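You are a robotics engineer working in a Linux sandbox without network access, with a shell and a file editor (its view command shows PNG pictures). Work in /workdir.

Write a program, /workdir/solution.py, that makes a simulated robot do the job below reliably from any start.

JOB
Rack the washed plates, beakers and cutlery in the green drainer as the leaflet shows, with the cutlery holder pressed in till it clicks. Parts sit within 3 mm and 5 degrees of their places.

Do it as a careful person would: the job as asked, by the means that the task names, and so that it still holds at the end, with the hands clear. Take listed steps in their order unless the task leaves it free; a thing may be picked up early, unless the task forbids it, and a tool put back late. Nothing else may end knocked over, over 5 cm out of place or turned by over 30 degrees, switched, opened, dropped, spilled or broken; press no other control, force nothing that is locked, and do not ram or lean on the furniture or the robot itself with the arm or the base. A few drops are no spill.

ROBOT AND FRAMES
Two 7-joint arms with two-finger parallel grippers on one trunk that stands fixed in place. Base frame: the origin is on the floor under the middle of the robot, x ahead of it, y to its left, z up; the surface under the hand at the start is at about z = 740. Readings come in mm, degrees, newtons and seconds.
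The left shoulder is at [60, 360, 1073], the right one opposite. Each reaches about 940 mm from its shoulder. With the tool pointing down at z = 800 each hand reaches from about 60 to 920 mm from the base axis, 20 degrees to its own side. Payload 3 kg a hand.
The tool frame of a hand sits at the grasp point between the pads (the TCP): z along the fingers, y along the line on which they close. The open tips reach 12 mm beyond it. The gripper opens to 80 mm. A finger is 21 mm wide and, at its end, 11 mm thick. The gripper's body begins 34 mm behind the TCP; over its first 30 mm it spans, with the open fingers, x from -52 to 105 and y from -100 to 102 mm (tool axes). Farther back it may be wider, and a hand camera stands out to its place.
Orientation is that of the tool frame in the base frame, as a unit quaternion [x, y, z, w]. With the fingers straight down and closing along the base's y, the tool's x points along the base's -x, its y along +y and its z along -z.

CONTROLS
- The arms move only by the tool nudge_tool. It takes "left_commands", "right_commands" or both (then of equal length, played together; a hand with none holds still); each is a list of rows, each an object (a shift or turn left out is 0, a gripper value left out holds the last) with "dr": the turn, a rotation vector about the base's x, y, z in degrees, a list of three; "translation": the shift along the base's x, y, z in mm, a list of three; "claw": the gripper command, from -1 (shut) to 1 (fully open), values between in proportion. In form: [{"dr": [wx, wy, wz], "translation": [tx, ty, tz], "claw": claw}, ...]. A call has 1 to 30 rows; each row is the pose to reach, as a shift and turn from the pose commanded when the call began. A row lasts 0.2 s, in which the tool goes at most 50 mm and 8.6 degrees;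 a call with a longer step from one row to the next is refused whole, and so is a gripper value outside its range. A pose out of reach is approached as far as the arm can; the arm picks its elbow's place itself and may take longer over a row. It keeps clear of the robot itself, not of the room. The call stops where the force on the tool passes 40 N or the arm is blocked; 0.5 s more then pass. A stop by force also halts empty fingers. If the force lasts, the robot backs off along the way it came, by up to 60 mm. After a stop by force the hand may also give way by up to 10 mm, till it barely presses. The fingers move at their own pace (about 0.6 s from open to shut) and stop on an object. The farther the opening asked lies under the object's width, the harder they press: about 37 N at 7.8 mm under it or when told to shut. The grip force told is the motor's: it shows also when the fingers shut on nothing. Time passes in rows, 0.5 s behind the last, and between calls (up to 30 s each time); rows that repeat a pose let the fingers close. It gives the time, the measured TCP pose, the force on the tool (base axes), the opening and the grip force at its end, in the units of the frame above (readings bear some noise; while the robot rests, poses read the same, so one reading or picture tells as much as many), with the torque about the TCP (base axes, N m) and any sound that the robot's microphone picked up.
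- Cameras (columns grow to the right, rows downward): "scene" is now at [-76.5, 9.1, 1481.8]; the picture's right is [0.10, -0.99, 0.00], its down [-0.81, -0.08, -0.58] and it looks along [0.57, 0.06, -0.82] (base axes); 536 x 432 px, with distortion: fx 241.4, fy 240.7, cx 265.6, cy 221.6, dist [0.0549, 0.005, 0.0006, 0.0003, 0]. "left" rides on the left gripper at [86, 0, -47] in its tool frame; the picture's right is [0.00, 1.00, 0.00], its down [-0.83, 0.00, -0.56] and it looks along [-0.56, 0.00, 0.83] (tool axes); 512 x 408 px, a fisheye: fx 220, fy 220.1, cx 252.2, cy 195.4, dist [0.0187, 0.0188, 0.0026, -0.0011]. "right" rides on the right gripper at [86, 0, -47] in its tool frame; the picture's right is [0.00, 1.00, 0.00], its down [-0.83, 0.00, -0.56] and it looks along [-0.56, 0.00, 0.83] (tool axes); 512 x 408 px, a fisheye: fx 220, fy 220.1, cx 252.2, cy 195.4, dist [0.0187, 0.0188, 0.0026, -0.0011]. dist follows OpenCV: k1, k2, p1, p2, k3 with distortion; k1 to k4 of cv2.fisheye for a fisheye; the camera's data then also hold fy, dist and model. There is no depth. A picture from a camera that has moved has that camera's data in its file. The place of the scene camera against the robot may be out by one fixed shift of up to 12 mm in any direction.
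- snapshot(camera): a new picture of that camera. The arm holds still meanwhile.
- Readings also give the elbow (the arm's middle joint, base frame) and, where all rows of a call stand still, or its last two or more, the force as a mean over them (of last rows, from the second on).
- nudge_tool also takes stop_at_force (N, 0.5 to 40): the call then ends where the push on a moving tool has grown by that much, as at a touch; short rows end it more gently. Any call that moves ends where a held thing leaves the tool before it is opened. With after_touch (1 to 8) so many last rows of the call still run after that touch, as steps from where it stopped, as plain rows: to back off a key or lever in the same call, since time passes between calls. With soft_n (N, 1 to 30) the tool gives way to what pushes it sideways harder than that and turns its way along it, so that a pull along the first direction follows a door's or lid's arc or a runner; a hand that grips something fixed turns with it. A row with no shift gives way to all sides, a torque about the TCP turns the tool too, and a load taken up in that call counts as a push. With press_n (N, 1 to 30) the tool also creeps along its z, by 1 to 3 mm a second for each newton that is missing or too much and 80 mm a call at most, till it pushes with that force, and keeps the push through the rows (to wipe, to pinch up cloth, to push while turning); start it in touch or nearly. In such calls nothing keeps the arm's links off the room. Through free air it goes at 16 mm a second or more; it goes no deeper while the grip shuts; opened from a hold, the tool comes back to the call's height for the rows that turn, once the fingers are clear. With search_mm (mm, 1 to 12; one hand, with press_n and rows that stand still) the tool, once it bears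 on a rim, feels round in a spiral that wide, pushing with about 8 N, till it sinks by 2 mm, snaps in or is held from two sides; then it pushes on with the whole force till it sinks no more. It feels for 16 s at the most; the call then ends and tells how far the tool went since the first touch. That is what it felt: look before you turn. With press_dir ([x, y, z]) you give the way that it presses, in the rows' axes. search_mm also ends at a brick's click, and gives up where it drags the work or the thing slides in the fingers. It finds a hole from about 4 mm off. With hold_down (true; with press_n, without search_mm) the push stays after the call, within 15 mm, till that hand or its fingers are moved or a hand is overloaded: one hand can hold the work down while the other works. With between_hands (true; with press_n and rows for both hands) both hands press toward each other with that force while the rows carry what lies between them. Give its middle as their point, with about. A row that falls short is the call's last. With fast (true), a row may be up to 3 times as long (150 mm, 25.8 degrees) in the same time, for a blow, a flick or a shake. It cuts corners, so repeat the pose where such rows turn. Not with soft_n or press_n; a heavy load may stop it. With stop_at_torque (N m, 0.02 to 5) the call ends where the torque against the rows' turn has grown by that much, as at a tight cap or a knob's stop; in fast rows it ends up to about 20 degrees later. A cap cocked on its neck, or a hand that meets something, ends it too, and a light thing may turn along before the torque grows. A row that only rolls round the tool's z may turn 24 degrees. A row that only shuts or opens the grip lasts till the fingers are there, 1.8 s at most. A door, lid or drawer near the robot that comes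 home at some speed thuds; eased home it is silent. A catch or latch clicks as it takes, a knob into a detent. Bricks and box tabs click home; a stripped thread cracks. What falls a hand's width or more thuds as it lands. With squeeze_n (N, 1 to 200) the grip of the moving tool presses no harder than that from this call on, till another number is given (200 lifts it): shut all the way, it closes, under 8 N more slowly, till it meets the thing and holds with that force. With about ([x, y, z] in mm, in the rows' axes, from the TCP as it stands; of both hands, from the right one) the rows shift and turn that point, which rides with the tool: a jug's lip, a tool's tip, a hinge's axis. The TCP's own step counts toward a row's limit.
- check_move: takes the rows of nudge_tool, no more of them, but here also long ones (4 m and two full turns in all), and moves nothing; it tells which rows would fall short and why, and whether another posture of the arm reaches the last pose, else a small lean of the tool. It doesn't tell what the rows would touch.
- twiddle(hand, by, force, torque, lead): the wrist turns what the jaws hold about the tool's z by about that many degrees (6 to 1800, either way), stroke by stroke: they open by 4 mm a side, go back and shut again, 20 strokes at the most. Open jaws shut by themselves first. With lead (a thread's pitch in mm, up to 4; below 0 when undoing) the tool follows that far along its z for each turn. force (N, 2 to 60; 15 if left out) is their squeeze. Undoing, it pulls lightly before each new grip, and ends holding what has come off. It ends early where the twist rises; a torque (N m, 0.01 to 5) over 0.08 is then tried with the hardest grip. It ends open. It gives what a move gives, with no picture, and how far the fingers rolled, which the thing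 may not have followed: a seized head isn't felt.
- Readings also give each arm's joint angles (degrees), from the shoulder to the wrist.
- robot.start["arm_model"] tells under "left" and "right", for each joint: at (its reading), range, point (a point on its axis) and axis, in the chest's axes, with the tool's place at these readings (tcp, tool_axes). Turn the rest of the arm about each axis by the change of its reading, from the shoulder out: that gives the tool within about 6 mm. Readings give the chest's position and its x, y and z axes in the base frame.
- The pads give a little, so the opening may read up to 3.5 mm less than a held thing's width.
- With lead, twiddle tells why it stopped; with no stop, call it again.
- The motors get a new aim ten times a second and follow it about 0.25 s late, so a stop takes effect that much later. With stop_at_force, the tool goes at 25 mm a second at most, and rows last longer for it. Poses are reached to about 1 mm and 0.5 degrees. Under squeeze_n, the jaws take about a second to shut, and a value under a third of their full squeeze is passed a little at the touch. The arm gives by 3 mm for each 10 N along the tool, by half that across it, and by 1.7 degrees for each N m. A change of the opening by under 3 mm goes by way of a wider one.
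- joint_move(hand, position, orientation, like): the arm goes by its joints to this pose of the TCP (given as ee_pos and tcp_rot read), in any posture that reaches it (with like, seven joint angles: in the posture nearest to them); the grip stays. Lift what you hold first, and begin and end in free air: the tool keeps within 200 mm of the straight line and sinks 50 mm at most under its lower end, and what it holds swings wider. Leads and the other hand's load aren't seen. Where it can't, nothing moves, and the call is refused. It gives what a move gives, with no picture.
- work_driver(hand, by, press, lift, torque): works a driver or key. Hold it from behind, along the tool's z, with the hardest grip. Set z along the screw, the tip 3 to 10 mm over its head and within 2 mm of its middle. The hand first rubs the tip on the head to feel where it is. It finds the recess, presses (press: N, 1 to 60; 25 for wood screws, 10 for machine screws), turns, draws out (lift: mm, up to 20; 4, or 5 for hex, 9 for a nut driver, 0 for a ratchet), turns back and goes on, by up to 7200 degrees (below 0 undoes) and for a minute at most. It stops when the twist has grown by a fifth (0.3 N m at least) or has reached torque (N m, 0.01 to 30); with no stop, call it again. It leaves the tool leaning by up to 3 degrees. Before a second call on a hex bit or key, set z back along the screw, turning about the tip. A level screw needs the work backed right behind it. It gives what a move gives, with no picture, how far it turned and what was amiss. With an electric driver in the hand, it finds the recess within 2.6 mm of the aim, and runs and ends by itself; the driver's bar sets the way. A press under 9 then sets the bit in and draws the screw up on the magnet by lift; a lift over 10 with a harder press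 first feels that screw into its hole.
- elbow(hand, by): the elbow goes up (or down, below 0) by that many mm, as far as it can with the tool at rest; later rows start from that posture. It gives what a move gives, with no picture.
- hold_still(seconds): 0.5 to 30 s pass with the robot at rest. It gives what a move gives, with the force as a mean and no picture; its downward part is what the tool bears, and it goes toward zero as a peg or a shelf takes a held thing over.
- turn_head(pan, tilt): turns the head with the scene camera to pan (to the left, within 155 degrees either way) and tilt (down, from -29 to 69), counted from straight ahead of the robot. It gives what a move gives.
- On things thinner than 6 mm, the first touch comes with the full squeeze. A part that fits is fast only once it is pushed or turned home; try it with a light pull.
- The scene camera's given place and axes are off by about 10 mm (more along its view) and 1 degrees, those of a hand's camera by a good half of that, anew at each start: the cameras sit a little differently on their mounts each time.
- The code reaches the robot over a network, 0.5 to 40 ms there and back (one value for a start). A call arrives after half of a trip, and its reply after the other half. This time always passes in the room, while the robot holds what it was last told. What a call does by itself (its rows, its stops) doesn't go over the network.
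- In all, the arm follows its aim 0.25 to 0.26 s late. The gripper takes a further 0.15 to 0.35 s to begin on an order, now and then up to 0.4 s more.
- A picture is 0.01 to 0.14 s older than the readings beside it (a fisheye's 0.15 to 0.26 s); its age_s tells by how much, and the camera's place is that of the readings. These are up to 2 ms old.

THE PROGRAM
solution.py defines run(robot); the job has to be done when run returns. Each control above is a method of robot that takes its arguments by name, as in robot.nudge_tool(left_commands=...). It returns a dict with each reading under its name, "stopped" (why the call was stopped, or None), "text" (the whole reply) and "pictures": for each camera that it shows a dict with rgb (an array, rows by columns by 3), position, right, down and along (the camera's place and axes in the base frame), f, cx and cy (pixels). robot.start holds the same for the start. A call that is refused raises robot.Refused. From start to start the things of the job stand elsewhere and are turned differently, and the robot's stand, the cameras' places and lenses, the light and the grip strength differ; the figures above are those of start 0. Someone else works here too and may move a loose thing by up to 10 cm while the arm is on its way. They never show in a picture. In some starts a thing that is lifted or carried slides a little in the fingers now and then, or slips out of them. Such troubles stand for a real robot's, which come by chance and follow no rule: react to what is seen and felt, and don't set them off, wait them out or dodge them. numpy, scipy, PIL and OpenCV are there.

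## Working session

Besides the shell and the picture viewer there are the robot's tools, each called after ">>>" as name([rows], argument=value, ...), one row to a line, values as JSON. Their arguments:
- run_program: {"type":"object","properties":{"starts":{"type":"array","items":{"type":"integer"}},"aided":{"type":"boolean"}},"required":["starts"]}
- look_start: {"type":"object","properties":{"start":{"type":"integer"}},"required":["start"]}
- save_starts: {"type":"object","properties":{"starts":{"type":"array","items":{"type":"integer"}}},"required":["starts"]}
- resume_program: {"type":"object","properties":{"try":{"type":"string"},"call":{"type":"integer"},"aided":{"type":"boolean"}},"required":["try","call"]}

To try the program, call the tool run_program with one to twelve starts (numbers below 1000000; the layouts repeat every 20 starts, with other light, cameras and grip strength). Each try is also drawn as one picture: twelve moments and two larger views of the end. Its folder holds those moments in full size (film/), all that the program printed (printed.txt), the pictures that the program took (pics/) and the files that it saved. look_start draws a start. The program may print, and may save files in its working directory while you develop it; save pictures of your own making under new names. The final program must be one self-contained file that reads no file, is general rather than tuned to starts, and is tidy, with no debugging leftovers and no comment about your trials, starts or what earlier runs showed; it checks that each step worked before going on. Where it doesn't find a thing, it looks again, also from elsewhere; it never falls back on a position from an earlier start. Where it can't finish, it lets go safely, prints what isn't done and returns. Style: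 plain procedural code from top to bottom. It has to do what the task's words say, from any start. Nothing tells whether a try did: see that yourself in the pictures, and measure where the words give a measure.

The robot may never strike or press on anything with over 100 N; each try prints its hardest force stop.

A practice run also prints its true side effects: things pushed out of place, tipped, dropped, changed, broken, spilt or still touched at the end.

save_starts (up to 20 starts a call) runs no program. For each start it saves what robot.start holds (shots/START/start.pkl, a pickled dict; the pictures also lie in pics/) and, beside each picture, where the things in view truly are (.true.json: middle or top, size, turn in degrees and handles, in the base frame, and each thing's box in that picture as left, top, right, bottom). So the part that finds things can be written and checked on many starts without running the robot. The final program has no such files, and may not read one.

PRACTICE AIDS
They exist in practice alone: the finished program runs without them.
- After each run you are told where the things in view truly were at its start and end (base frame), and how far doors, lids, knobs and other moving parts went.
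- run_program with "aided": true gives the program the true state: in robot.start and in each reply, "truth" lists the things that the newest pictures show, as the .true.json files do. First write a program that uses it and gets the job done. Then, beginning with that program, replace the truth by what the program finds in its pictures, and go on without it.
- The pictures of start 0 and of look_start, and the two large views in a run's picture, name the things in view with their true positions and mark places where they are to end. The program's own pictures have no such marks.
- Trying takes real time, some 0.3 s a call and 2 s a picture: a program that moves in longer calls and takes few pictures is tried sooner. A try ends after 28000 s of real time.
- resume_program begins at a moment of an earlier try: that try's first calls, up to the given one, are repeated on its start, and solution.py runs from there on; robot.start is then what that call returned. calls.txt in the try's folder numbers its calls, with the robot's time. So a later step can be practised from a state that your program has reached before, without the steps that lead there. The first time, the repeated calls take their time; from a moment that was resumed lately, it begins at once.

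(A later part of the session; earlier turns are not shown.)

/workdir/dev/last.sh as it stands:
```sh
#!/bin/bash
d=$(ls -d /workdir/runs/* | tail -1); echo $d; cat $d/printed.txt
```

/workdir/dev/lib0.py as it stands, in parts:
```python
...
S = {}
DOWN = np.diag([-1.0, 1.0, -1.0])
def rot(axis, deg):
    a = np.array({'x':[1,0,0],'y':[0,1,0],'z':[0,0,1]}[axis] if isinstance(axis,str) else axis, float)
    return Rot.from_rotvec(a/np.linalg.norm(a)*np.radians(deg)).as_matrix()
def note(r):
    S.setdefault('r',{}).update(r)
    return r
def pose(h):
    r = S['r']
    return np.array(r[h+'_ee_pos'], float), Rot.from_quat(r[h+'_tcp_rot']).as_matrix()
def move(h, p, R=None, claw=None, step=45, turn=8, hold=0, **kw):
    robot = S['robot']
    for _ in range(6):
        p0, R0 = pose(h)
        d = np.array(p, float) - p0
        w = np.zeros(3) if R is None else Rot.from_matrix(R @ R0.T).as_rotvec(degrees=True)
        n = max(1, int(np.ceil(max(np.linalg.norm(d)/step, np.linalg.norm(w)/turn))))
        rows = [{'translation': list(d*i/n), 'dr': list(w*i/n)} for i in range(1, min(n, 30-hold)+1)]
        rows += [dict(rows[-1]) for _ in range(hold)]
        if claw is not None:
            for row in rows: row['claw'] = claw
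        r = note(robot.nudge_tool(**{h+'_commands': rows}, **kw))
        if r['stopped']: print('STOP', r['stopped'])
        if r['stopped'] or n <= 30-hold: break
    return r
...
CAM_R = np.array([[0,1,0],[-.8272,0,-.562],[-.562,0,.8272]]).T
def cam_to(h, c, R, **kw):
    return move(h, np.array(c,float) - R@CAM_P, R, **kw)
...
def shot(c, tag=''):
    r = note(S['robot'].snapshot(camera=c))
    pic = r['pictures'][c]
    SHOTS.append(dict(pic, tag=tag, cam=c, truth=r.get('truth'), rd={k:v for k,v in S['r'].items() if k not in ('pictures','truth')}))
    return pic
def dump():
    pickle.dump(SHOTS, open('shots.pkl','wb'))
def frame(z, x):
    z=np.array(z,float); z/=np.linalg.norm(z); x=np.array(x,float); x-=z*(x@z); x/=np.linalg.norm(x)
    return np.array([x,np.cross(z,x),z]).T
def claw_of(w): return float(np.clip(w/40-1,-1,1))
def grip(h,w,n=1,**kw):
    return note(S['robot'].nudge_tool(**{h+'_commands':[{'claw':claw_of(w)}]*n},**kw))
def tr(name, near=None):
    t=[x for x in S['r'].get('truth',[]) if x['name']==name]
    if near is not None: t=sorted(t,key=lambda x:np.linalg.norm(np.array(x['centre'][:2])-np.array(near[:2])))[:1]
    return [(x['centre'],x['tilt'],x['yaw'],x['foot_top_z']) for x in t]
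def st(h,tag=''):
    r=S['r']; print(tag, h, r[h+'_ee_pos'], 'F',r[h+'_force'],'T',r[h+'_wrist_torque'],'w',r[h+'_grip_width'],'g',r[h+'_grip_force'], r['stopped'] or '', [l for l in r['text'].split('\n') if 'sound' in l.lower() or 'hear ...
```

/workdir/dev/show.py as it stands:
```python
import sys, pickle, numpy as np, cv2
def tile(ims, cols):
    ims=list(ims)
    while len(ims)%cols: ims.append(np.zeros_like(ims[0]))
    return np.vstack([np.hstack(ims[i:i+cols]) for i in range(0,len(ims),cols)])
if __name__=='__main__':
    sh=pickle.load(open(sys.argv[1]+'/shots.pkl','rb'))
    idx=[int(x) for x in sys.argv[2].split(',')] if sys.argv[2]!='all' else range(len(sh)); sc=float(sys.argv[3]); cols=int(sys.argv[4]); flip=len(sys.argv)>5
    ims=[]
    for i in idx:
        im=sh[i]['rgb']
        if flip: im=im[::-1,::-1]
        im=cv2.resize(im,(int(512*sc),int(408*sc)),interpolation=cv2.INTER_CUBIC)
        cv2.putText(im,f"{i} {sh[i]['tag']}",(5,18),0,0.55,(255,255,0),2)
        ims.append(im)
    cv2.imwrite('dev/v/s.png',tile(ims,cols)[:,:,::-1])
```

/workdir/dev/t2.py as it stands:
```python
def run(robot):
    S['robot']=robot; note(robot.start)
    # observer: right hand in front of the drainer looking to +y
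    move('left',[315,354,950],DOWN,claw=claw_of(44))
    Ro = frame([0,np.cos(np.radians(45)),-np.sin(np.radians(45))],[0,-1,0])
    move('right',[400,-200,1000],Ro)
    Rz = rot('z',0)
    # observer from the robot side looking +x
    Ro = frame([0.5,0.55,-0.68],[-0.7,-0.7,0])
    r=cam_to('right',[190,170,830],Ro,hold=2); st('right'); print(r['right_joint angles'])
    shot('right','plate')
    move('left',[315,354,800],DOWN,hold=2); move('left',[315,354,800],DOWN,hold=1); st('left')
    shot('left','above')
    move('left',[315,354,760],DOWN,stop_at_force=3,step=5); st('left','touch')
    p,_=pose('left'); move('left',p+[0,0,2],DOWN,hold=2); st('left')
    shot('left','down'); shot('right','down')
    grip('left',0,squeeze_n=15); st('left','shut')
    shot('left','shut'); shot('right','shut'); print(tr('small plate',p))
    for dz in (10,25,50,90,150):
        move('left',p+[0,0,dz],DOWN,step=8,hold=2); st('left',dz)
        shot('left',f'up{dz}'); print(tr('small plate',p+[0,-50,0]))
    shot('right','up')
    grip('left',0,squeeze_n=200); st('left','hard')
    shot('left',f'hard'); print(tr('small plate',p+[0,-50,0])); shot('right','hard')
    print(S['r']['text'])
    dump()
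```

>>> run_program(starts=[0], aided=true)

```text
start 0: the program ran to its end; ended at 31 s after 33 calls; force stops 0; side effects: none; picture: runs/005_start0/film.png
truly, at the start (base frame, mm): small plate middle [315.0, 295.0, 763.0], turned -90.0 degrees; small plate middle [561.0, 502.0, 763.0], turned 109.0 degrees; small plate middle [495.0, 295.0, 763.0], turned -90.0 degrees; small plate middle [322.0, 549.0, 763.0], turned -2.0 degrees; beaker middle [358.0, -415.0, 787.0], turned 136.0 degrees; beaker middle [615.0, -359.0, 781.0], turned 126.0 degrees; beaker middle [581.0, -156.0, 791.0], turned 21.0 degrees; rice spoon middle [390.0, -255.0, 755.0], turned 27.0 degrees; rice spoon middle [333.0, -255.0, 755.0], turned 27.0 degrees; small ladle middle [270.0, -273.0, 761.0], turned 101.0 degrees; cutlery holder middle [465.0, -240.0, 788.0], turned -179.0 degrees; drainer leaflet middle [761.0, 165.0, 873.0], turned -86.0 degrees; dish drainer middle [405.0, 25.0, 794.0], turned -90.0 degrees; long draining board middle [405.0, 90.0, 754.0], turned -90.0 degrees
truly, at the end (base frame, mm): small plate middle [315.0, 295.0, 763.0], turned -90.0 degrees; small plate middle [561.0, 502.0, 763.0], turned 109.0 degrees; small plate middle [495.0, 295.0, 763.0], turned -90.0 degrees; small plate middle [322.0, 549.0, 763.0], turned -2.0 degrees; beaker middle [358.0, -415.0, 787.0], turned 136.0 degrees; beaker middle [615.0, -359.0, 781.0], turned 126.0 degrees; beaker middle [581.0, -156.0, 791.0], turned 21.0 degrees; rice spoon middle [390.0, -255.0, 755.0], turned 27.0 degrees; rice spoon middle [333.0, -255.0, 755.0], turned 27.0 degrees; small ladle middle [270.0, -273.0, 761.0], turned 101.0 degrees; cutlery holder middle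 [465.0, -240.0, 788.0], turned -179.0 degrees; long draining board middle [405.0, 90.0, 754.0], turned -90.0 degrees; dish drainer middle [405.0, 25.0, 794.0], turned -90.0 degrees
 right [255.4, 233.7, 862.4] F [-1.0, 0.4, -0.4] T [-0.01, -0.05, -0.01] w 80.0 g 0.1  
[125.9, 49.6, -48.9, 106.4, 159.9, -2.6, -103.7]
 left [315.2, 353.6, 945.1] F [0.5, -0.4, -0.7] T [0.0, -0.02, 0.0] w 44.3 g 0.0  
touch left [315.2, 353.6, 945.2] F [-0.2, 0.3, -0.9] T [-0.02, 0.0, -0.01] w 44.3 g 0.0  
 left [315.1, 353.5, 946.8] F [-0.2, -0.3, -0.1] T [0.01, 0.03, 0.0] w 44.3 g 0.1  
shut left [315.1, 353.5, 946.8] F [-0.1, -0.3, 0.5] T [-0.04, 0.02, 0.0] w 0.0 g 0.0  
[([315.0, 295.0, 763.0], 0, -90.0, [750.0, 776.0])]
10 left [314.9, 353.2, 955.9] F [-0.1, 0.4, 0.3] T [-0.01, 0.0, -0.01] w 0.0 g 0.1  
[([315.0, 295.0, 763.0], 0, -90.0, [750.0, 776.0])]
25 left [315.6, 354.4, 970.1] F [0.3, -0.4, 0.3] T [0.0, -0.03, 0.01] w 0.0 g 0.0  
[([315.0, 295.0, 763.0], 0, -90.0, [750.0, 776.0])]
50 left [315.0, 352.9, 995.1] F [1.0, 0.2, -0.2] T [0.04, -0.02, -0.03] w 0.0 g 0.1  
[([315.0, 295.0, 763.0], 0, -90.0, [750.0, 776.0])]
90 left [315.6, 353.6, 1035.5] F [0.5, 0.0, -0.5] T [0.02, 0.0, -0.01] w 0.0 g 0.1  
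[([315.0, 295.0, 763.0], 0, -90.0, [750.0, 776.0])]
150 left [314.2, 354.3, 1093.7] F [-0.4, -0.2, 0.4] T [0.03, -0.04, -0.03] w 0.0 g 0.1  
[([315.0, 295.0, 763.0], 0, -90.0, [750.0, 776.0])]
hard left [314.2, 354.3, 1093.7] F [0.2, 0.3, -0.2] T [-0.05, -0.01, 0.01] w 0.0 g 0.1  
[([315.0, 295.0, 763.0], 0, -90.0, [750.0, 776.0])]
taken
```

```bash
cd /workdir; python3 - <<'EOF'
s=open('dev/lib0.py').read()
s=s.replace("def note(r):\n","""def note(r):
    known=('clock','left_','right_','chest','head','left joints allow','right joints allow','taken')
    for l in r['text'].split('\\n'):
        if l.strip() and not l.startswith(known): print('   >>',l[:300])
""")
s=s.replace("        if r['stopped']: print('STOP', r['stopped'])\n","")
open('dev/lib0.py','w').write(s)
s=open('dev/t2.py').read()
s=s.replace("    Ro = frame([0.5,0.55,-0.68],[-0.7,-0.7,0])\n","    Ro = frame([0,0.7,-0.7],[0,-1,0])\n").replace("[190,170,830]","[225,40,830]").replace("    Rz = rot('z',0)\n","    move('right',[225,0,1000],Ro)\n")
open('dev/t2.py','w').write(s)
EOF
cat dev/lib0.py dev/t2.py > solution.py
```

```text
(no output)
```

>>> run_program(starts=[0], aided=true)

```text
start 0: the program ran to its end; ended at 30 s after 34 calls; force stops 0; side effects: none; picture: runs/006_start0/film.png
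truly, at the start (base frame, mm): small plate middle [315.0, 295.0, 763.0], turned -90.0 degrees; small plate middle [561.0, 502.0, 763.0], turned 109.0 degrees; small plate middle [495.0, 295.0, 763.0], turned -90.0 degrees; small plate middle [322.0, 549.0, 763.0], turned -2.0 degrees; beaker middle [358.0, -415.0, 787.0], turned 136.0 degrees; beaker middle [615.0, -359.0, 781.0], turned 126.0 degrees; beaker middle [581.0, -156.0, 791.0], turned 21.0 degrees; rice spoon middle [390.0, -255.0, 755.0], turned 27.0 degrees; rice spoon middle [333.0, -255.0, 755.0], turned 27.0 degrees; small ladle middle [270.0, -273.0, 761.0], turned 101.0 degrees; cutlery holder middle [465.0, -240.0, 788.0], turned -179.0 degrees; drainer leaflet middle [761.0, 165.0, 873.0], turned -86.0 degrees; dish drainer middle [405.0, 25.0, 794.0], turned -90.0 degrees; long draining board middle [405.0, 90.0, 754.0], turned -90.0 degrees
truly, at the end (base frame, mm): small plate middle [315.0, 295.0, 763.0], turned -90.0 degrees; small plate middle [561.0, 502.0, 763.0], turned 109.0 degrees; small plate middle [495.0, 295.0, 763.0], turned -90.0 degrees; small plate middle [322.0, 549.0, 763.0], turned -2.0 degrees; beaker middle [358.0, -415.0, 787.0], turned 136.0 degrees; beaker middle [615.0, -359.0, 781.0], turned 126.0 degrees; beaker middle [581.0, -156.0, 791.0], turned 21.0 degrees; rice spoon middle [390.0, -255.0, 755.0], turned 27.0 degrees; rice spoon middle [333.0, -255.0, 755.0], turned 27.0 degrees; small ladle middle [270.0, -273.0, 761.0], turned 101.0 degrees; cutlery holder middle [465.0, -240.0, 788.0], turned -179.0 degrees; long draining board middle [405.0, 90.0, 754.0], turned -90.0 degrees; dish drainer middle [405.0, 25.0, 794.0], turned -90.0 degrees
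 T [-0.05, 0.0, 0.01] w 80.0 g 0.0  
[74.8, 15.7, -2.1, 135.7, 139.8, 19.5, -153.8]
   >> left hand out of reach, approached as far as the arm can: row 1 (row 1: the arm would meet the robot's body; short by 33.0 mm and 0.0 degrees)
   >> left hand out of reach, approached as far as the arm can: row 1 (row 1: the arm would meet the robot's body; short by 35.0 mm and 0.0 degrees)
 left [315.5, 353.0, 945.4] F [-0.4, 0.4, 0.1] T [0.02, -0.03, -0.02] w 44.3 g 0.0  
   >> left hand out of reach, approached as far as the arm can: row 1 (row 1: the arm would meet the robot's body; short by 4.0 mm and 0.0 degrees)
   >> left hand out of reach, approached as far as the arm can: row 1 (row 1: the arm would meet the robot's body; short by 5.0 mm and 0.0 degrees)
   >> left hand out of reach, approached as far as the arm can: row 1 (row 1: the arm would meet the robot's body; short by 5.0 mm and 0.0 degrees)
   >> left hand out of reach, approached as far as the arm can: row 1 (row 1: the arm would meet the robot's body; short by 6.0 mm and 0.0 degrees)
   >> left hand out of reach, approached as far as the arm can: row 1 (row 1: the arm would meet the robot's body; short by 5.0 mm and 0.0 degrees)
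   >> left hand out of reach, approached as far as the arm can: row 1 (row 1: the arm would meet the robot's body; short by 5.0 mm and 0.0 degrees)
touch left [315.3, 353.2, 944.3] F [0.2, 0.6, -0.1] T [0.03, -0.01, -0.02] w 44.3 g 0.1  
 left [315.6, 353.3, 946.5] F [-0.3, -0.2, 0.1] T [-0.01, -0.01, 0.02] w 44.3 g 0.0  
shut left [315.5, 353.3, 946.5] F [-0.1, -0.5, -1.3] T [0.01, 0.0, 0.0] w 0.0 g 0.0  
[([315.0, 295.0, 763.0], 0, -90.0, [750.0, 776.0])]
10 left [314.0, 352.9, 954.7] F [-0.6, -1.0, 0.2] T [-0.01, 0.01, 0.01] w 0.0 g 0.0  
[([315.0, 295.0, 763.0], 0, -90.0, [750.0, 776.0])]
25 left [316.1, 353.1, 969.4] F [0.0, 0.2, 0.1] T [-0.02, 0.02, 0.0] w 0.0 g 0.0  
[([315.0, 295.0, 763.0], 0, -90.0, [750.0, 776.0])]
50 left [316.3, 353.4, 994.2] F [-0.3, -0.6, -0.7] T [0.02, -0.04, 0.02] w 0.0 g 0.0  
[([315.0, 295.0, 763.0], 0, -90.0, [750.0, 776.0])]
90 left [315.0, 354.2, 1033.2] F [1.0, 0.2, 0.2] T [-0.01, 0.01, 0.0] w 0.0 g 0.0  
[([315.0, 295.0, 763.0], 0, -90.0, [750.0, 776.0])]
150 left [316.0, 352.8, 1094.8] F [0.3, -0.3, 0.3] T [0.0, 0.03, -0.02] w 0.0 g 0.0  
[([315.0, 295.0, 763.0], 0, -90.0, [750.0, 776.0])]
hard left [316.0, 352.8, 1094.8] F [0.0, -0.1, 0.5] T [0.0, 0.02, -0.01] w 0.0 g 0.0  
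[([315.0, 295.0, 763.0], 0, -90.0, [750.0, 776.0])]
taken
```

```bash
cd /workdir; cat >> dev/lib0.py <<'EOF'
def check(h, poses):
    p0,R0=pose(h)
    rows=[{'translation':list(np.array(p,float)-p0),'dr':list(Rot.from_matrix(R@R0.T).as_rotvec(degrees=True))} for p,R in poses]
    return S['robot'].check_move(**{h+'_commands':rows})
EOF
cat > dev/t3.py <<'EOF'
def run(robot):
    import time
    S['robot']=robot; note(robot.start)
    move('left',[450,300,950],DOWN)
    r=check('left',[([315,354,950],DOWN),([315,354,765],DOWN)]); print(r)
    r=check('left',[([415,354,950],DOWN),([415,354,765],DOWN)]); print(r)
    t=time.time()
    for yaw in (-135,-90,-45,0,45,90,135,170):
        R=rot('z',yaw)@DOWN
        out=[]
        for x in (270,300,330,360,390):
            r=check('left',[([450,350,950],R),([x,350,900],R),([x,350,765],R)])
            out.append('ok ' if 'short' not in r['text'] else 'NO ')
            if x==300: ex=r['text'][:250]
        print(yaw,''.join(out),ex.replace('\n',' | '))
    print(time.time()-t)
EOF
cat dev/lib0.py dev/t3.py > solution.py
```

```text
(no output)
```

>>> run_program(starts=[0])

```text
start 0: the program ran to its end; ended at 3 s after 43 calls; force stops 0; side effects: none; picture: runs/007_start0/film.png
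truly, at the start (base frame, mm): small plate middle [315.0, 295.0, 763.0], turned -90.0 degrees; small plate middle [561.0, 502.0, 763.0], turned 109.0 degrees; small plate middle [495.0, 295.0, 763.0], turned -90.0 degrees; small plate middle [322.0, 549.0, 763.0], turned -2.0 degrees; beaker middle [358.0, -415.0, 787.0], turned 136.0 degrees; beaker middle [615.0, -359.0, 781.0], turned 126.0 degrees; beaker middle [581.0, -156.0, 791.0], turned 21.0 degrees; rice spoon middle [390.0, -255.0, 755.0], turned 27.0 degrees; rice spoon middle [333.0, -255.0, 755.0], turned 27.0 degrees; small ladle middle [270.0, -273.0, 761.0], turned 101.0 degrees; cutlery holder middle [465.0, -240.0, 788.0], turned -179.0 degrees; drainer leaflet middle [761.0, 165.0, 873.0], turned -86.0 degrees; dish drainer middle [405.0, 25.0, 794.0], turned -90.0 degrees; long draining board middle [405.0, 90.0, 754.0], turned -90.0 degrees
truly, at the end (base frame, mm): small plate middle [315.0, 295.0, 763.0], turned -90.0 degrees; small plate middle [561.0, 502.0, 763.0], turned 109.0 degrees; small plate middle [495.0, 295.0, 763.0], turned -90.0 degrees; small plate middle [322.0, 549.0, 763.0], turned -2.0 degrees; beaker middle [358.0, -415.0, 787.0], turned 136.0 degrees; beaker middle [615.0, -359.0, 781.0], turned 126.0 degrees; beaker middle [581.0, -156.0, 791.0], turned 21.0 degrees; rice spoon middle [390.0, -255.0, 755.0], turned 27.0 degrees; rice spoon middle [333.0, -255.0, 755.0], turned 27.0 degrees; small ladle middle [270.0, -273.0, 761.0], turned 101.0 degrees; cutlery holder middle [465.0, -240.0, 788.0], turned -179.0 degrees; long draining board middle [405.0, 90.0, 754.0], turned -90.0 degrees; dish drainer middle [405.0, 25.0, 794.0], turned -90.0 degrees; drainer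 leaflet middle [761.0, 165.0, 873.0], turned -86.0 degrees
{'stopped': None, 'text': 'left hand would fall short: row 2 (row 2: joint 2, 4 at its end (1 is at the shoulder); short by 105.0 mm and 0.0 degrees; another posture of the arm reaches the last pose)', 'left hand would fall short': 'row 2 (row 2: joint 2, 4 at its end (1 is at the shoulder); short by 105.0 mm and 0.0 degrees; another posture of the arm reaches the last pose)', 'pictures': {}}
{'stopped': None, 'text': 'every row is in reach', 'every row is in reach': '', 'pictures': {}}
-135 NO NO ok ok ok  left hand would fall short: row 2, 3 (row 2: joint 4 at its end (1 is at the shoulder); short by 17.0 mm and 0.0 degrees; another posture of the arm reaches the last pose)
-90 NO NO ok ok ok  left hand would fall short: row 2, 3 (row 2: joint 4 at its end (1 is at the shoulder); short by 16.0 mm and 0.0 degrees; another posture of the arm reaches the last pose)
-45 NO NO ok ok ok  left hand would fall short: row 2, 3 (row 2: joint 4 at its end (1 is at the shoulder); short by 16.0 mm and 0.0 degrees; another posture of the arm reaches the last pose)
0 NO NO ok ok ok  left hand would fall short: row 2, 3 (row 2: joint 4 at its end (1 is at the shoulder); short by 16.0 mm and 0.0 degrees; another posture of the arm reaches the last pose)
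45 NO NO ok ok ok  left hand would fall short: row 2, 3 (row 2: joint 4 at its end (1 is at the shoulder); short by 15.0 mm and 0.0 degrees; another posture of the arm reaches the last pose)
90 NO NO ok ok ok  left hand would fall short: row 2, 3 (row 2: joint 4 at its end (1 is at the shoulder); short by 15.0 mm and 0.0 degrees; another posture of the arm reaches the last pose)
135 NO NO ok ok ok  left hand would fall short: row 2, 3 (row 2: joint 4 at its end (1 is at the shoulder); short by 17.0 mm and 0.0 degrees; another posture of the arm reaches the last pose)
170 NO NO NO ok ok  left hand would fall short: row 2, 3 (row 2: joint 2, 7 at its end (1 is at the shoulder); short by 40.0 mm and 0.0 degrees; another posture of the arm reaches the last pose)
14.490729093551636
```

```bash
cd /workdir; dev/last.sh | head -30 | cut -c1-900
```

```text
/workdir/runs/007_start0
{'stopped': None, 'text': 'left hand would fall short: row 2 (row 2: joint 2, 4 at its end (1 is at the shoulder); short by 105.0 mm and 0.0 degrees; another posture of the arm reaches the last pose)', 'left hand would fall short': 'row 2 (row 2: joint 2, 4 at its end (1 is at the shoulder); short by 105.0 mm and 0.0 degrees; another posture of the arm reaches the last pose)', 'pictures': {}}
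{'stopped': None, 'text': 'every row is in reach', 'every row is in reach': '', 'pictures': {}}
-135 NO NO ok ok ok  left hand would fall short: row 2, 3 (row 2: joint 4 at its end (1 is at the shoulder); short by 17.0 mm and 0.0 degrees; another posture of the arm reaches the last pose)
-90 NO NO ok ok ok  left hand would fall short: row 2, 3 (row 2: joint 4 at its end (1 is at the shoulder); short by 16.0 mm and 0.0 degrees; another posture of the arm reaches the last pose)
-45 NO NO ok ok ok  left hand would fall short: row 2, 3 (row 2: joint 4 at its end (1 is at the shoulder); short by 16.0 mm and 0.0 degrees; another posture of the arm reaches the last pose)
0 NO NO ok ok ok  left hand would fall short: row 2, 3 (row 2: joint 4 at its end (1 is at the shoulder); short by 16.0 mm and 0.0 degrees; another posture of the arm reaches the last pose)
45 NO NO ok ok ok  left hand would fall short: row 2, 3 (row 2: joint 4 at its end (1 is at the shoulder); short by 15.0 mm and 0.0 degrees; another posture of the arm reaches the last pose)
90 NO NO ok ok ok  left hand would fall short: row 2, 3 (row 2: joint 4 at its end (1 is at the shoulder); short by 15.0 mm and 0.0 degrees; another posture of the arm reaches the last pose)
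135 NO NO ok ok ok  left hand would fall short: row 2, 3 (row 2: joint 4 at its end (1 is at the shoulder); short by 17.0 mm and 0.0 degrees; another posture of the arm reaches the last pose)
170 NO NO NO ok ok  left hand would fall short: row 2, 3 (row 2: joint 2, 7 at its end (1 is at the shoulder); short by 40.0 mm and 0.0 degrees; another posture of the arm reaches the last pose)
14.490729093551636
```

```bash
cd /workdir; cat > dev/t2.py <<'EOF'
def run(robot):
    S['robot']=robot; note(robot.start)
    R=frame([0,0,-1],[0,1,0])
    move('left',[554,295,950],R,claw=claw_of(44))
    Ro = frame([0,0.7,-0.7],[0,-1,0])
    move('right',[520,-100,1000],Ro)
    r=cam_to('right',[545,70,865],Ro,hold=2); st('right'); print(r['right_joint angles'])
    shot('right','plate')
    move('left',[554,295,790],R,hold=2); move('left',[554,295,790],R,hold=1); st('left')
    shot('left','above')
    move('left',[554,295,760],R,stop_at_force=3,step=5); st('left','touch')
    p,_=pose('left'); move('left',p+[0,0,2],R,hold=2); st('left')
    shot('left','down'); shot('right','down')
    grip('left',0,squeeze_n=15); st('left','shut')
    shot('left','shut'); shot('right','shut'); print(tr('small plate',p))
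    for dz in (10,25,50,90,150):
        move('left',p+[0,0,dz],R,step=8,hold=2); st('left',dz)
        shot('right',f'up{dz}'); print(tr('small plate',p+[-50,0,0]))
    shot('left','up')
    grip('left',0,squeeze_n=200); st('left','hard')
    shot('left',f'hard'); print(tr('small plate',p+[-50,0,0])); shot('right','hard')
    dump()
EOF
cat dev/lib0.py dev/t2.py > solution.py
```

```text
(no output)
```

>>> run_program(starts=[0], aided=true)

```text
start 0: the program ran to its end; ended at 29 s after 28 calls; force stops 0; side effects: drain plate2 is still touched; picture: runs/008_start0/film.png
truly, at the start (base frame, mm): small plate middle [315.0, 295.0, 763.0], turned -90.0 degrees; small plate middle [561.0, 502.0, 763.0], turned 109.0 degrees; small plate middle [495.0, 295.0, 763.0], turned -90.0 degrees; small plate middle [322.0, 549.0, 763.0], turned -2.0 degrees; beaker middle [358.0, -415.0, 787.0], turned 136.0 degrees; beaker middle [615.0, -359.0, 781.0], turned 126.0 degrees; beaker middle [581.0, -156.0, 791.0], turned 21.0 degrees; rice spoon middle [390.0, -255.0, 755.0], turned 27.0 degrees; rice spoon middle [333.0, -255.0, 755.0], turned 27.0 degrees; small ladle middle [270.0, -273.0, 761.0], turned 101.0 degrees; cutlery holder middle [465.0, -240.0, 788.0], turned -179.0 degrees; drainer leaflet middle [761.0, 165.0, 873.0], turned -86.0 degrees; dish drainer middle [405.0, 25.0, 794.0], turned -90.0 degrees; long draining board middle [405.0, 90.0, 754.0], turned -90.0 degrees
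truly, at the end (base frame, mm): small plate middle [315.0, 295.0, 763.0], turned -90.0 degrees; small plate middle [561.0, 502.0, 763.0], turned 109.0 degrees; small plate middle [539.0, 294.0, 854.0], turned -90.0 degrees; small plate middle [322.0, 549.0, 763.0], turned -2.0 degrees; beaker middle [358.0, -415.0, 787.0], turned 136.0 degrees; beaker middle [615.0, -359.0, 781.0], turned 126.0 degrees; beaker middle [581.0, -156.0, 791.0], turned 21.0 degrees; rice spoon middle [390.0, -255.0, 755.0], turned 27.0 degrees; rice spoon middle [333.0, -255.0, 755.0], turned 27.0 degrees; small ladle middle [270.0, -273.0, 761.0], turned 100.0 degrees; cutlery holder middle [465.0, -240.0, 788.0], turned -179.0 degrees; long draining board middle [405.0, 90.0, 754.0], turned -90.0 degrees; drainer leaflet middle [761.0, 165.0, 873.0], turned -86.0 degrees; dish drainer middle [405.0, 25.0, 794.0], turned -90.0 degrees
 right [543.3, 163.2, 895.5] F [-0.9, 0.3, -0.4] T [-0.01, -0.05, 0.0] w 80.0 g 0.1  
[22.4, 36.5, 26.4, 105.1, 60.5, 20.3, -104.1]
 left [554.7, 294.4, 789.8] F [0.0, -0.3, -0.1] T [0.01, 0.01, -0.01] w 44.0 g 0.1  
   >> stopped in row 6 (left hand): the force on the tool changed by as much as was asked; the commanded pose now lies on the row's line, as far along as the tool got
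touch left [553.4, 295.0, 765.9] F [-0.5, -0.1, 0.0] T [0.0, 0.03, 0.0] w 44.0 g 0.1 stopped in row 6 (left hand): the force on the tool changed by as much as was asked; the commanded pose now lies on the row's line, as far along as the tool got 
 left [553.3, 294.9, 768.0] F [-0.1, -0.2, -0.3] T [-0.01, 0.0, 0.0] w 44.0 g 0.1  
shut left [553.5, 294.9, 769.1] F [-0.1, 0.3, 1.9] T [-0.02, 0.29, -0.01] w 31.6 g 12.6  
[([495.0, 295.0, 763.0], 1, -90.0, [750.0, 777.0])]
10 left [553.4, 296.1, 775.5] F [0.6, -0.4, 3.0] T [-0.02, 0.23, 0.09] w 29.6 g 12.6  
[([495.0, 296.0, 765.0], 4, -90.0, [747.0, 784.0])]
25 left [553.0, 294.7, 790.9] F [-0.3, -0.4, 0.4] T [0.01, 0.15, -0.01] w 25.4 g 12.6  
[([495.0, 295.0, 771.0], 12, -90.0, [742.0, 799.0])]
50 left [553.8, 295.4, 815.9] F [-0.4, 0.3, 3.1] T [0.01, 0.25, 0.01] w 19.8 g 13.7  
[([502.0, 296.0, 779.0], 26, -90.0, [734.0, 824.0])]
90 left [552.9, 295.2, 856.4] F [-0.5, -0.6, 0.9] T [-0.03, 0.23, 0.07] w 11.1 g 13.9  
[([521.0, 296.0, 803.0], 52, -90.0, [735.0, 871.0])]
150 left [554.6, 294.2, 914.7] F [-0.7, -0.1, 0.3] T [0.02, -0.01, -0.02] w 5.4 g 12.5  
[([539.0, 294.0, 854.0], 68, -90.0, [779.0, 929.0])]
hard left [554.6, 294.3, 914.5] F [1.0, 0.2, -0.2] T [-0.01, 0.0, 0.0] w 4.8 g 36.7  
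[([539.0, 294.0, 854.0], 69, -90.0, [779.0, 929.0])]
```

```bash
cd /workdir; python3 dev/show.py $(ls -d runs/* | tail -1) 2,3,4,5,6,7,8,9,10,11,12,13 1.05 3
```

```text
(no output)
```

View /workdir/dev/v/s.png

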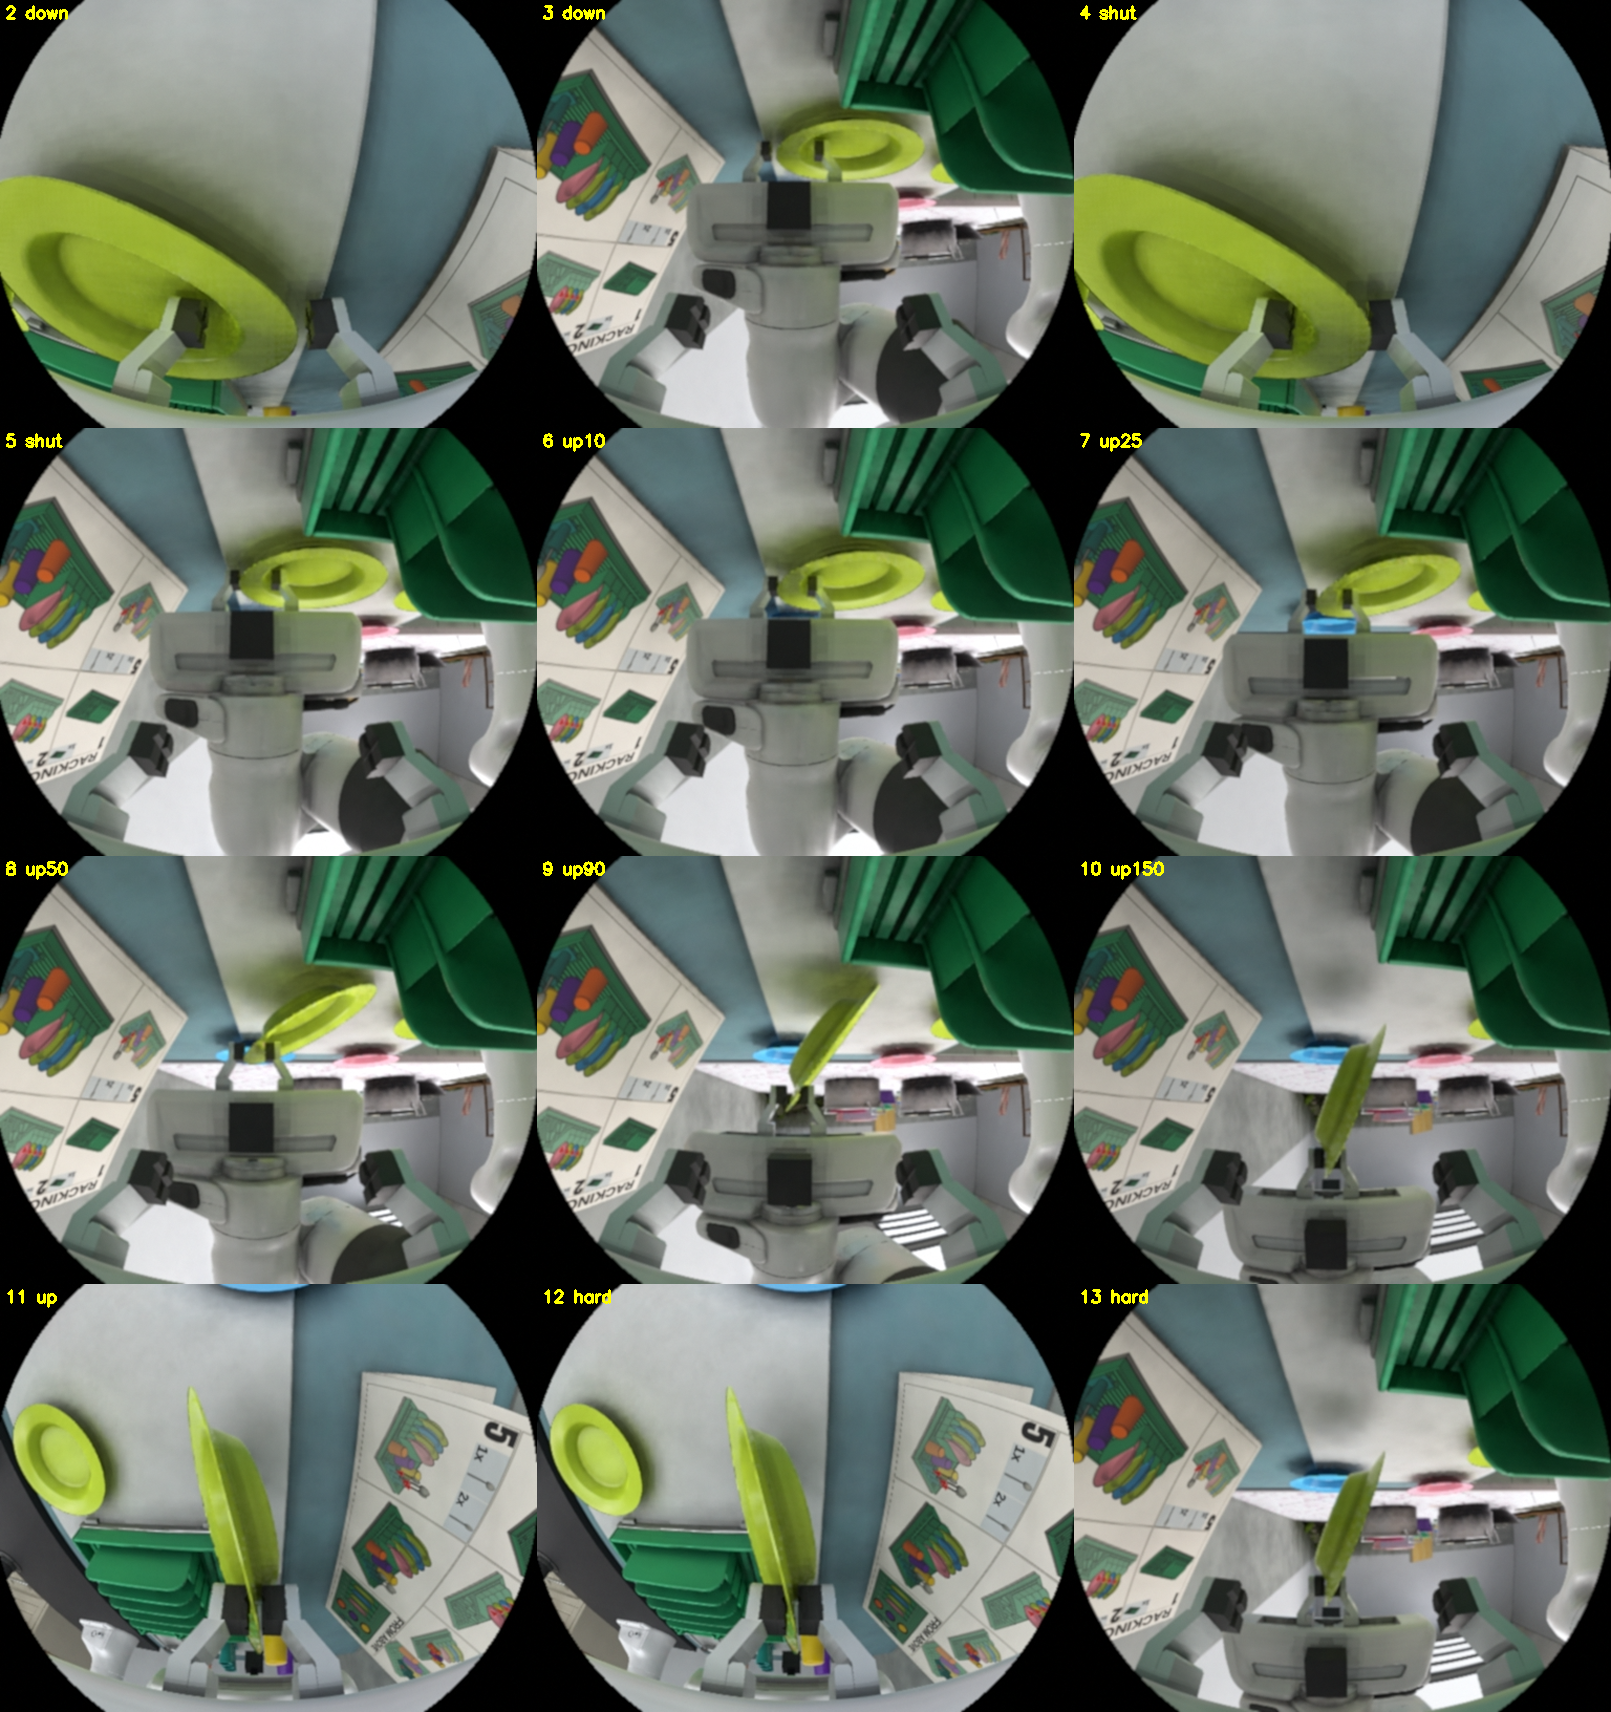

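```bash
cd /workdir
cat > dev/cam.py <<'EOF'
import numpy as np, cv2, pickle
from scipy.spatial.transform import Rotation as Rot
def camR(pic):
    R=np.array([pic['right'],pic['down'],pic['along']],float).T
    u,_,vt=np.linalg.svd(R); return u@vt
def campose(pic,corr=None):
    R=camR(pic); c=np.array(pic['position'],float)
    if corr is not None:
        c=c+R@corr[:3]; R=R@Rot.from_rotvec(np.radians(corr[3:6])).as_matrix()
    return c,R
def project(pic,P,corr=None):
    c,R=campose(pic,corr); q=(np.asarray(P,float)-c)@R
    k=pic['dist']
    if pic['model']=='fisheye':
        r=np.hypot(q[...,0],q[...,1])+1e-9; t=np.arctan2(r,q[...,2]); t2=t*t
        d=t*(1+t2*(k[0]+t2*(k[1]+t2*(k[2]+t2*k[3]))))/r
        x,y=q[...,0]*d,q[...,1]*d
    else:
        a,b=q[...,0]/q[...,2],q[...,1]/q[...,2]; r2=a*a+b*b
        d=1+r2*(k[0]+r2*(k[1]+r2*k[4]))
        x=a*d+2*k[2]*a*b+k[3]*(r2+2*a*a); y=b*d+k[2]*(r2+2*b*b)+2*k[3]*a*b
    return np.stack([pic['cx']+pic['f']*x,pic['cy']+pic['fy']*y],-1)
def rays(pic,uv,corr=None):
    c,R=campose(pic,corr); uv=np.asarray(uv,float); k=pic['dist']
    x=(uv[...,0]-pic['cx'])/pic['f']; y=(uv[...,1]-pic['cy'])/pic['fy']; rd=np.hypot(x,y)+1e-9
    t=rd.copy()
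    if pic['model']=='fisheye':
        for _ in range(12):
            t2=t*t; t=rd/(1+t2*(k[0]+t2*(k[1]+t2*(k[2]+t2*k[3]))))
        q=np.stack([np.sin(t)*x/rd,np.sin(t)*y/rd,np.cos(t)],-1)
    else:
        for _ in range(12): t=rd/(1+t*t*(k[0]+k[1]*t*t))
        q=np.stack([t*x/rd,t*y/rd,np.ones_like(t)],-1); q/=np.linalg.norm(q,axis=-1,keepdims=True)
    return c,q@R.T
def plane_view(pic,o,ex,ey,w,h,sc,corr=None):
    u,v=np.meshgrid((np.arange(int(w*sc))+.5)/sc-w/2,(np.arange(int(h*sc))+.5)/sc-h/2)
    P=np.array(o,float)+u[...,None]*np.array(ex,float)+v[...,None]*np.array(ey,float)
    m=project(pic,P,corr).astype(np.float32)
    return cv2.remap(pic['rgb'],m[...,0],m[...,1],cv2.INTER_CUBIC)
def grid(im,w,h,sc,step=10,lab=20):
    im=im.copy(); ov=im.copy()
    for g in np.arange(-(w//2//step)*step,w/2+.1,step):
        x=int(round((g+w/2)*sc-.5)); cv2.line(ov,(x,0),(x,im.shape[0]),(255,255,255) if g%50 else (255,0,0),1)
    for g in np.arange(-(h//2//step)*step,h/2+.1,step):
        y=int(round((g+h/2)*sc-.5)); cv2.line(ov,(0,y),(im.shape[1],y),(255,255,255) if g%50 else (255,0,0),1)
    im=cv2.addWeighted(im,.72,ov,.28,0)
    for g in np.arange(-(w//2//lab)*lab,w/2+.1,lab): cv2.putText(im,str(int(g)),(int((g+w/2)*sc)-10,12),0,.4,(255,255,0),1)
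    for g in np.arange(-(h//2//lab)*lab,h/2+.1,lab): cv2.putText(im,str(int(g)),(2,int((g+h/2)*sc)+4),0,.4,(255,255,0),1)
    return im
def load(run): return pickle.load(open(f'/workdir/runs/{run}/shots.pkl','rb'))
def save(im,name='s'): cv2.imwrite(f'/workdir/dev/v/{name}.png',np.ascontiguousarray(im[:,:,::-1]))
EOF
cd dev; python3 - <<'EOF'
from cam import *
np.set_printoptions(precision=2,suppress=True)
for run in ['004_start0','008_start0']:
  for s in load(run)[::2]:
    h=s['cam']; p=np.array(s['rd'][h+'_ee_pos']); R=Rot.from_quat(s['rd'][h+'_tcp_rot']).as_matrix()
    print(h,R.T@(s['position']-p), Rot.from_matrix(R.T@camR(s)).as_rotvec(degrees=True), s['age_s'])
import pickle
for i in range(20):
    d=pickle.load(open(f'../shots/{i}/start.pkl','rb')); out=[]
    for h in ('left','right'):
        s=d['pictures'][h]; p=np.array(d[h+'_ee_pos']); R=Rot.from_quat(d[h+'_tcp_rot']).as_matrix()
        out+=[R.T@(s['position']-p),Rot.from_matrix(R.T@camR(s)).as_rotvec(degrees=True)]
    if i<7: print(i,*out,s['f'],s['cx'],s['cy'],s['rgb'].shape,d['pictures']['scene']['f'],d['pictures']['scene']['rgb'].shape,d['pictures']['scene']['position'])
EOF
```

```text
left [ 85.63   0.1  -47.73] [-26.76 -26.76  87.1 ] 0.195
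left [ 85.83  -0.41 -48.21] [-26.76 -26.7   87.07] 0.206
left [ 85.47  -0.36 -47.88] [-26.63 -26.82  87.1 ] 0.206
left [ 85.9   -0.24 -47.97] [-26.75 -26.82  86.99] 0.205
right [ 84.46   0.06 -47.15] [-26.82 -26.72  87.21] 0.17
right [ 84.27   0.45 -47.4 ] [-26.69 -26.82  87.02] 0.17
right [ 84.37   0.27 -47.03] [-26.79 -26.88  87.08] 0.166
right [ 86.35  -1.21 -46.52] [-26.75 -26.84  87.04] 0.161
left [ 85.77  -0.18 -47.94] [-26.8  -26.83  87.04] 0.198
left [ 85.56  -0.21 -48.04] [-26.77 -26.79  87.05] 0.208
right [ 86.28  -1.24 -46.58] [-26.83 -26.73  87.12] 0.184
right [ 86.28  -1.24 -46.58] [-26.83 -26.72  87.11] 0.17
right [ 86.28  -1.24 -46.58] [-26.82 -26.73  87.12] 0.16
left [ 85.6   -0.44 -47.6 ] [-26.79 -26.8   87.08] 0.204
0 [ 85.9   0.1 -47.9] [-26.75 -26.81  87.11] [ 84.6   0.2 -46.6] [-26.73 -26.84  87.12] 220.0 252.2 195.4 (408, 512, 3) 241.4 (432, 536, 3) [ -76.5    9.1 1481.8]
1 [ 85.6   0.1 -47.8] [-26.82 -26.71  87.11] [ 86.7  -0.6 -46.1] [-26.81 -26.71  87.12] 220.0 252.2 195.4 (408, 512, 3) 193.0 (432, 536, 3) [ -74.1   18.2 1486. ]
2 [ 85.8  -0.3 -47.8] [-26.74 -26.82  87.06] [ 86.3   0.3 -46.6] [-26.73 -26.82  87.06] 220.0 252.2 195.4 (408, 512, 3) 194.3 (432, 536, 3) [ -75.5   18.8 1484.5]
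3 [ 85.9   0.5 -47.7] [-26.84 -26.94  87.08] [ 86.3  -0.8 -46.4] [-26.83 -26.93  87.09] 220.0 252.2 195.4 (408, 512, 3) 212.5 (432, 536, 3) [ -72.4   12.2 1486.9]
4 [ 86.1   0.3 -47.7] [-26.8  -26.92  87.1 ] [ 85.3  -0.5 -46.7] [-26.79 -26.92  87.08] 220.0 252.2 195.4 (408, 512, 3) 245.6 (432, 536, 3) [ -75.2   14.8 1484. ]
5 [ 85.9  -0.3 -47.7] [-26.78 -26.85  87.1 ] [ 85.    0.7 -46.6] [-26.77 -26.86  87.09] 220.0 252.2 195.4 (408, 512, 3) 212.1 (432, 536, 3) [ -73.9    2.3 1484.2]
6 [ 85.9   0.  -47.8] [-26.73 -26.84  87.14] [ 85.1   0.7 -46.3] [-26.74 -26.85  87.15] 220.0 252.2 195.4 (408, 512, 3) 247.0 (432, 536, 3) [ -76.9   17.8 1482.8]
```

```bash
cd /workdir; cat >> dev/lib0.py <<'EOF'
def view_R(az, el):
    """camera looks toward azimuth az (deg, 0=+x), el below the horizon (90 = straight down); camera on the near side of the hand"""
    return rot('z',az)@rot('y',el-55.8)@DOWN
def look(h, target, az, el, dist, tag=''):
    R=view_R(az,el); c=np.array(target,float)-dist*(R@CAM_R[:,2])
    cam_to(h,c,R,hold=2); return shot(h,tag or f'{az} {el} {dist}')
EOF
cat > dev/t4.py <<'EOF'
def run(robot):
    S['robot']=robot; note(robot.start)
    D=np.array([405,25,775.])
    move('left',[500,400,1050],DOWN)
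    for az,el,d in [(0,90,270),(-60,80,270),(0,60,280),(60,80,270),(100,60,280)]:
        look('right',D,az,el,d)
    look('right',[405,-110,765],90,65,150,'socket')
    look('right',[405,-110,765],45,65,150,'socket')
    look('right',[450,-110,765],0,55,140,'socket')
    look('right',[405,-110,765],0,90,140,'socket')
    look('right',[465,-240,900],0,70,150,'via')
    look('right',[465,-240,790],0,45,150,'holder')
    look('right',[465,-240,790],0,90,160,'holder')
    look('right',[340,-260,760],0,90,200,'cutlery')
    look('right',[360,-260,760],60,60,200,'cutlery')
    move('right',[450,-350,1050],DOWN)
    for az,el,d in [(0,90,270),(60,80,270),(0,60,280),(-60,80,270),(-100,60,280)]:
        look('left',D,az,el,d)
    look('left',[405,100,800],0,60,170,'slots')
    look('left',[405,100,800],0,90,170,'slots')
    look('left',[495,295,770],0,90,200,'plate')
    look('left',[495,295,770],0,45,170,'plate')
    dump()
EOF
cat dev/lib0.py dev/t4.py > solution.py
```

```text
(no output)
```

>>> run_program(starts=[0])

```text
start 0: the program ran to its end; ended at 57 s after 48 calls; force stops 0; side effects: none; picture: runs/009_start0/film.png
truly, at the start (base frame, mm): small plate middle [315.0, 295.0, 763.0], turned -90.0 degrees; small plate middle [561.0, 502.0, 763.0], turned 109.0 degrees; small plate middle [495.0, 295.0, 763.0], turned -90.0 degrees; small plate middle [322.0, 549.0, 763.0], turned -2.0 degrees; beaker middle [358.0, -415.0, 787.0], turned 136.0 degrees; beaker middle [615.0, -359.0, 781.0], turned 126.0 degrees; beaker middle [581.0, -156.0, 791.0], turned 21.0 degrees; rice spoon middle [390.0, -255.0, 755.0], turned 27.0 degrees; rice spoon middle [333.0, -255.0, 755.0], turned 27.0 degrees; small ladle middle [270.0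, -273.0, 761.0], turned 101.0 degrees; cutlery holder middle [465.0, -240.0, 788.0], turned -179.0 degrees; drainer leaflet middle [761.0, 165.0, 873.0], turned -86.0 degrees; dish drainer middle [405.0, 25.0, 794.0], turned -90.0 degrees; long draining board middle [405.0, 90.0, 754.0], turned -90.0 degrees
truly, at the end (base frame, mm): small plate middle [315.0, 295.0, 763.0], turned -90.0 degrees; small plate middle [561.0, 502.0, 763.0], turned 109.0 degrees; small plate middle [495.0, 295.0, 763.0], turned -90.0 degrees; small plate middle [322.0, 549.0, 763.0], turned -2.0 degrees; beaker middle [358.0, -415.0, 787.0], turned 136.0 degrees; beaker middle [615.0, -359.0, 781.0], turned 126.0 degrees; beaker middle [581.0, -156.0, 791.0], turned 21.0 degrees; rice spoon middle [390.0, -255.0, 755.0], turned 27.0 degrees; rice spoon middle [333.0, -255.0, 755.0], turned 27.0 degrees; small ladle middle [270.0, -273.0, 761.0], turned 101.0 degrees; cutlery holder middle [465.0, -240.0, 788.0], turned -180.0 degrees; long draining board middle [405.0, 90.0, 754.0], turned -90.0 degrees; dish drainer middle [405.0, 25.0, 794.0], turned -90.0 degrees; drainer leaflet middle [761.0, 165.0, 873.0], turned -86.0 degrees
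```

```bash
cd /workdir; python3 dev/show.py $(ls -d runs/* | tail -1) 5,6,7,8,10,11,13,19,22 1.1 3 f
```

```text
(no output)
```

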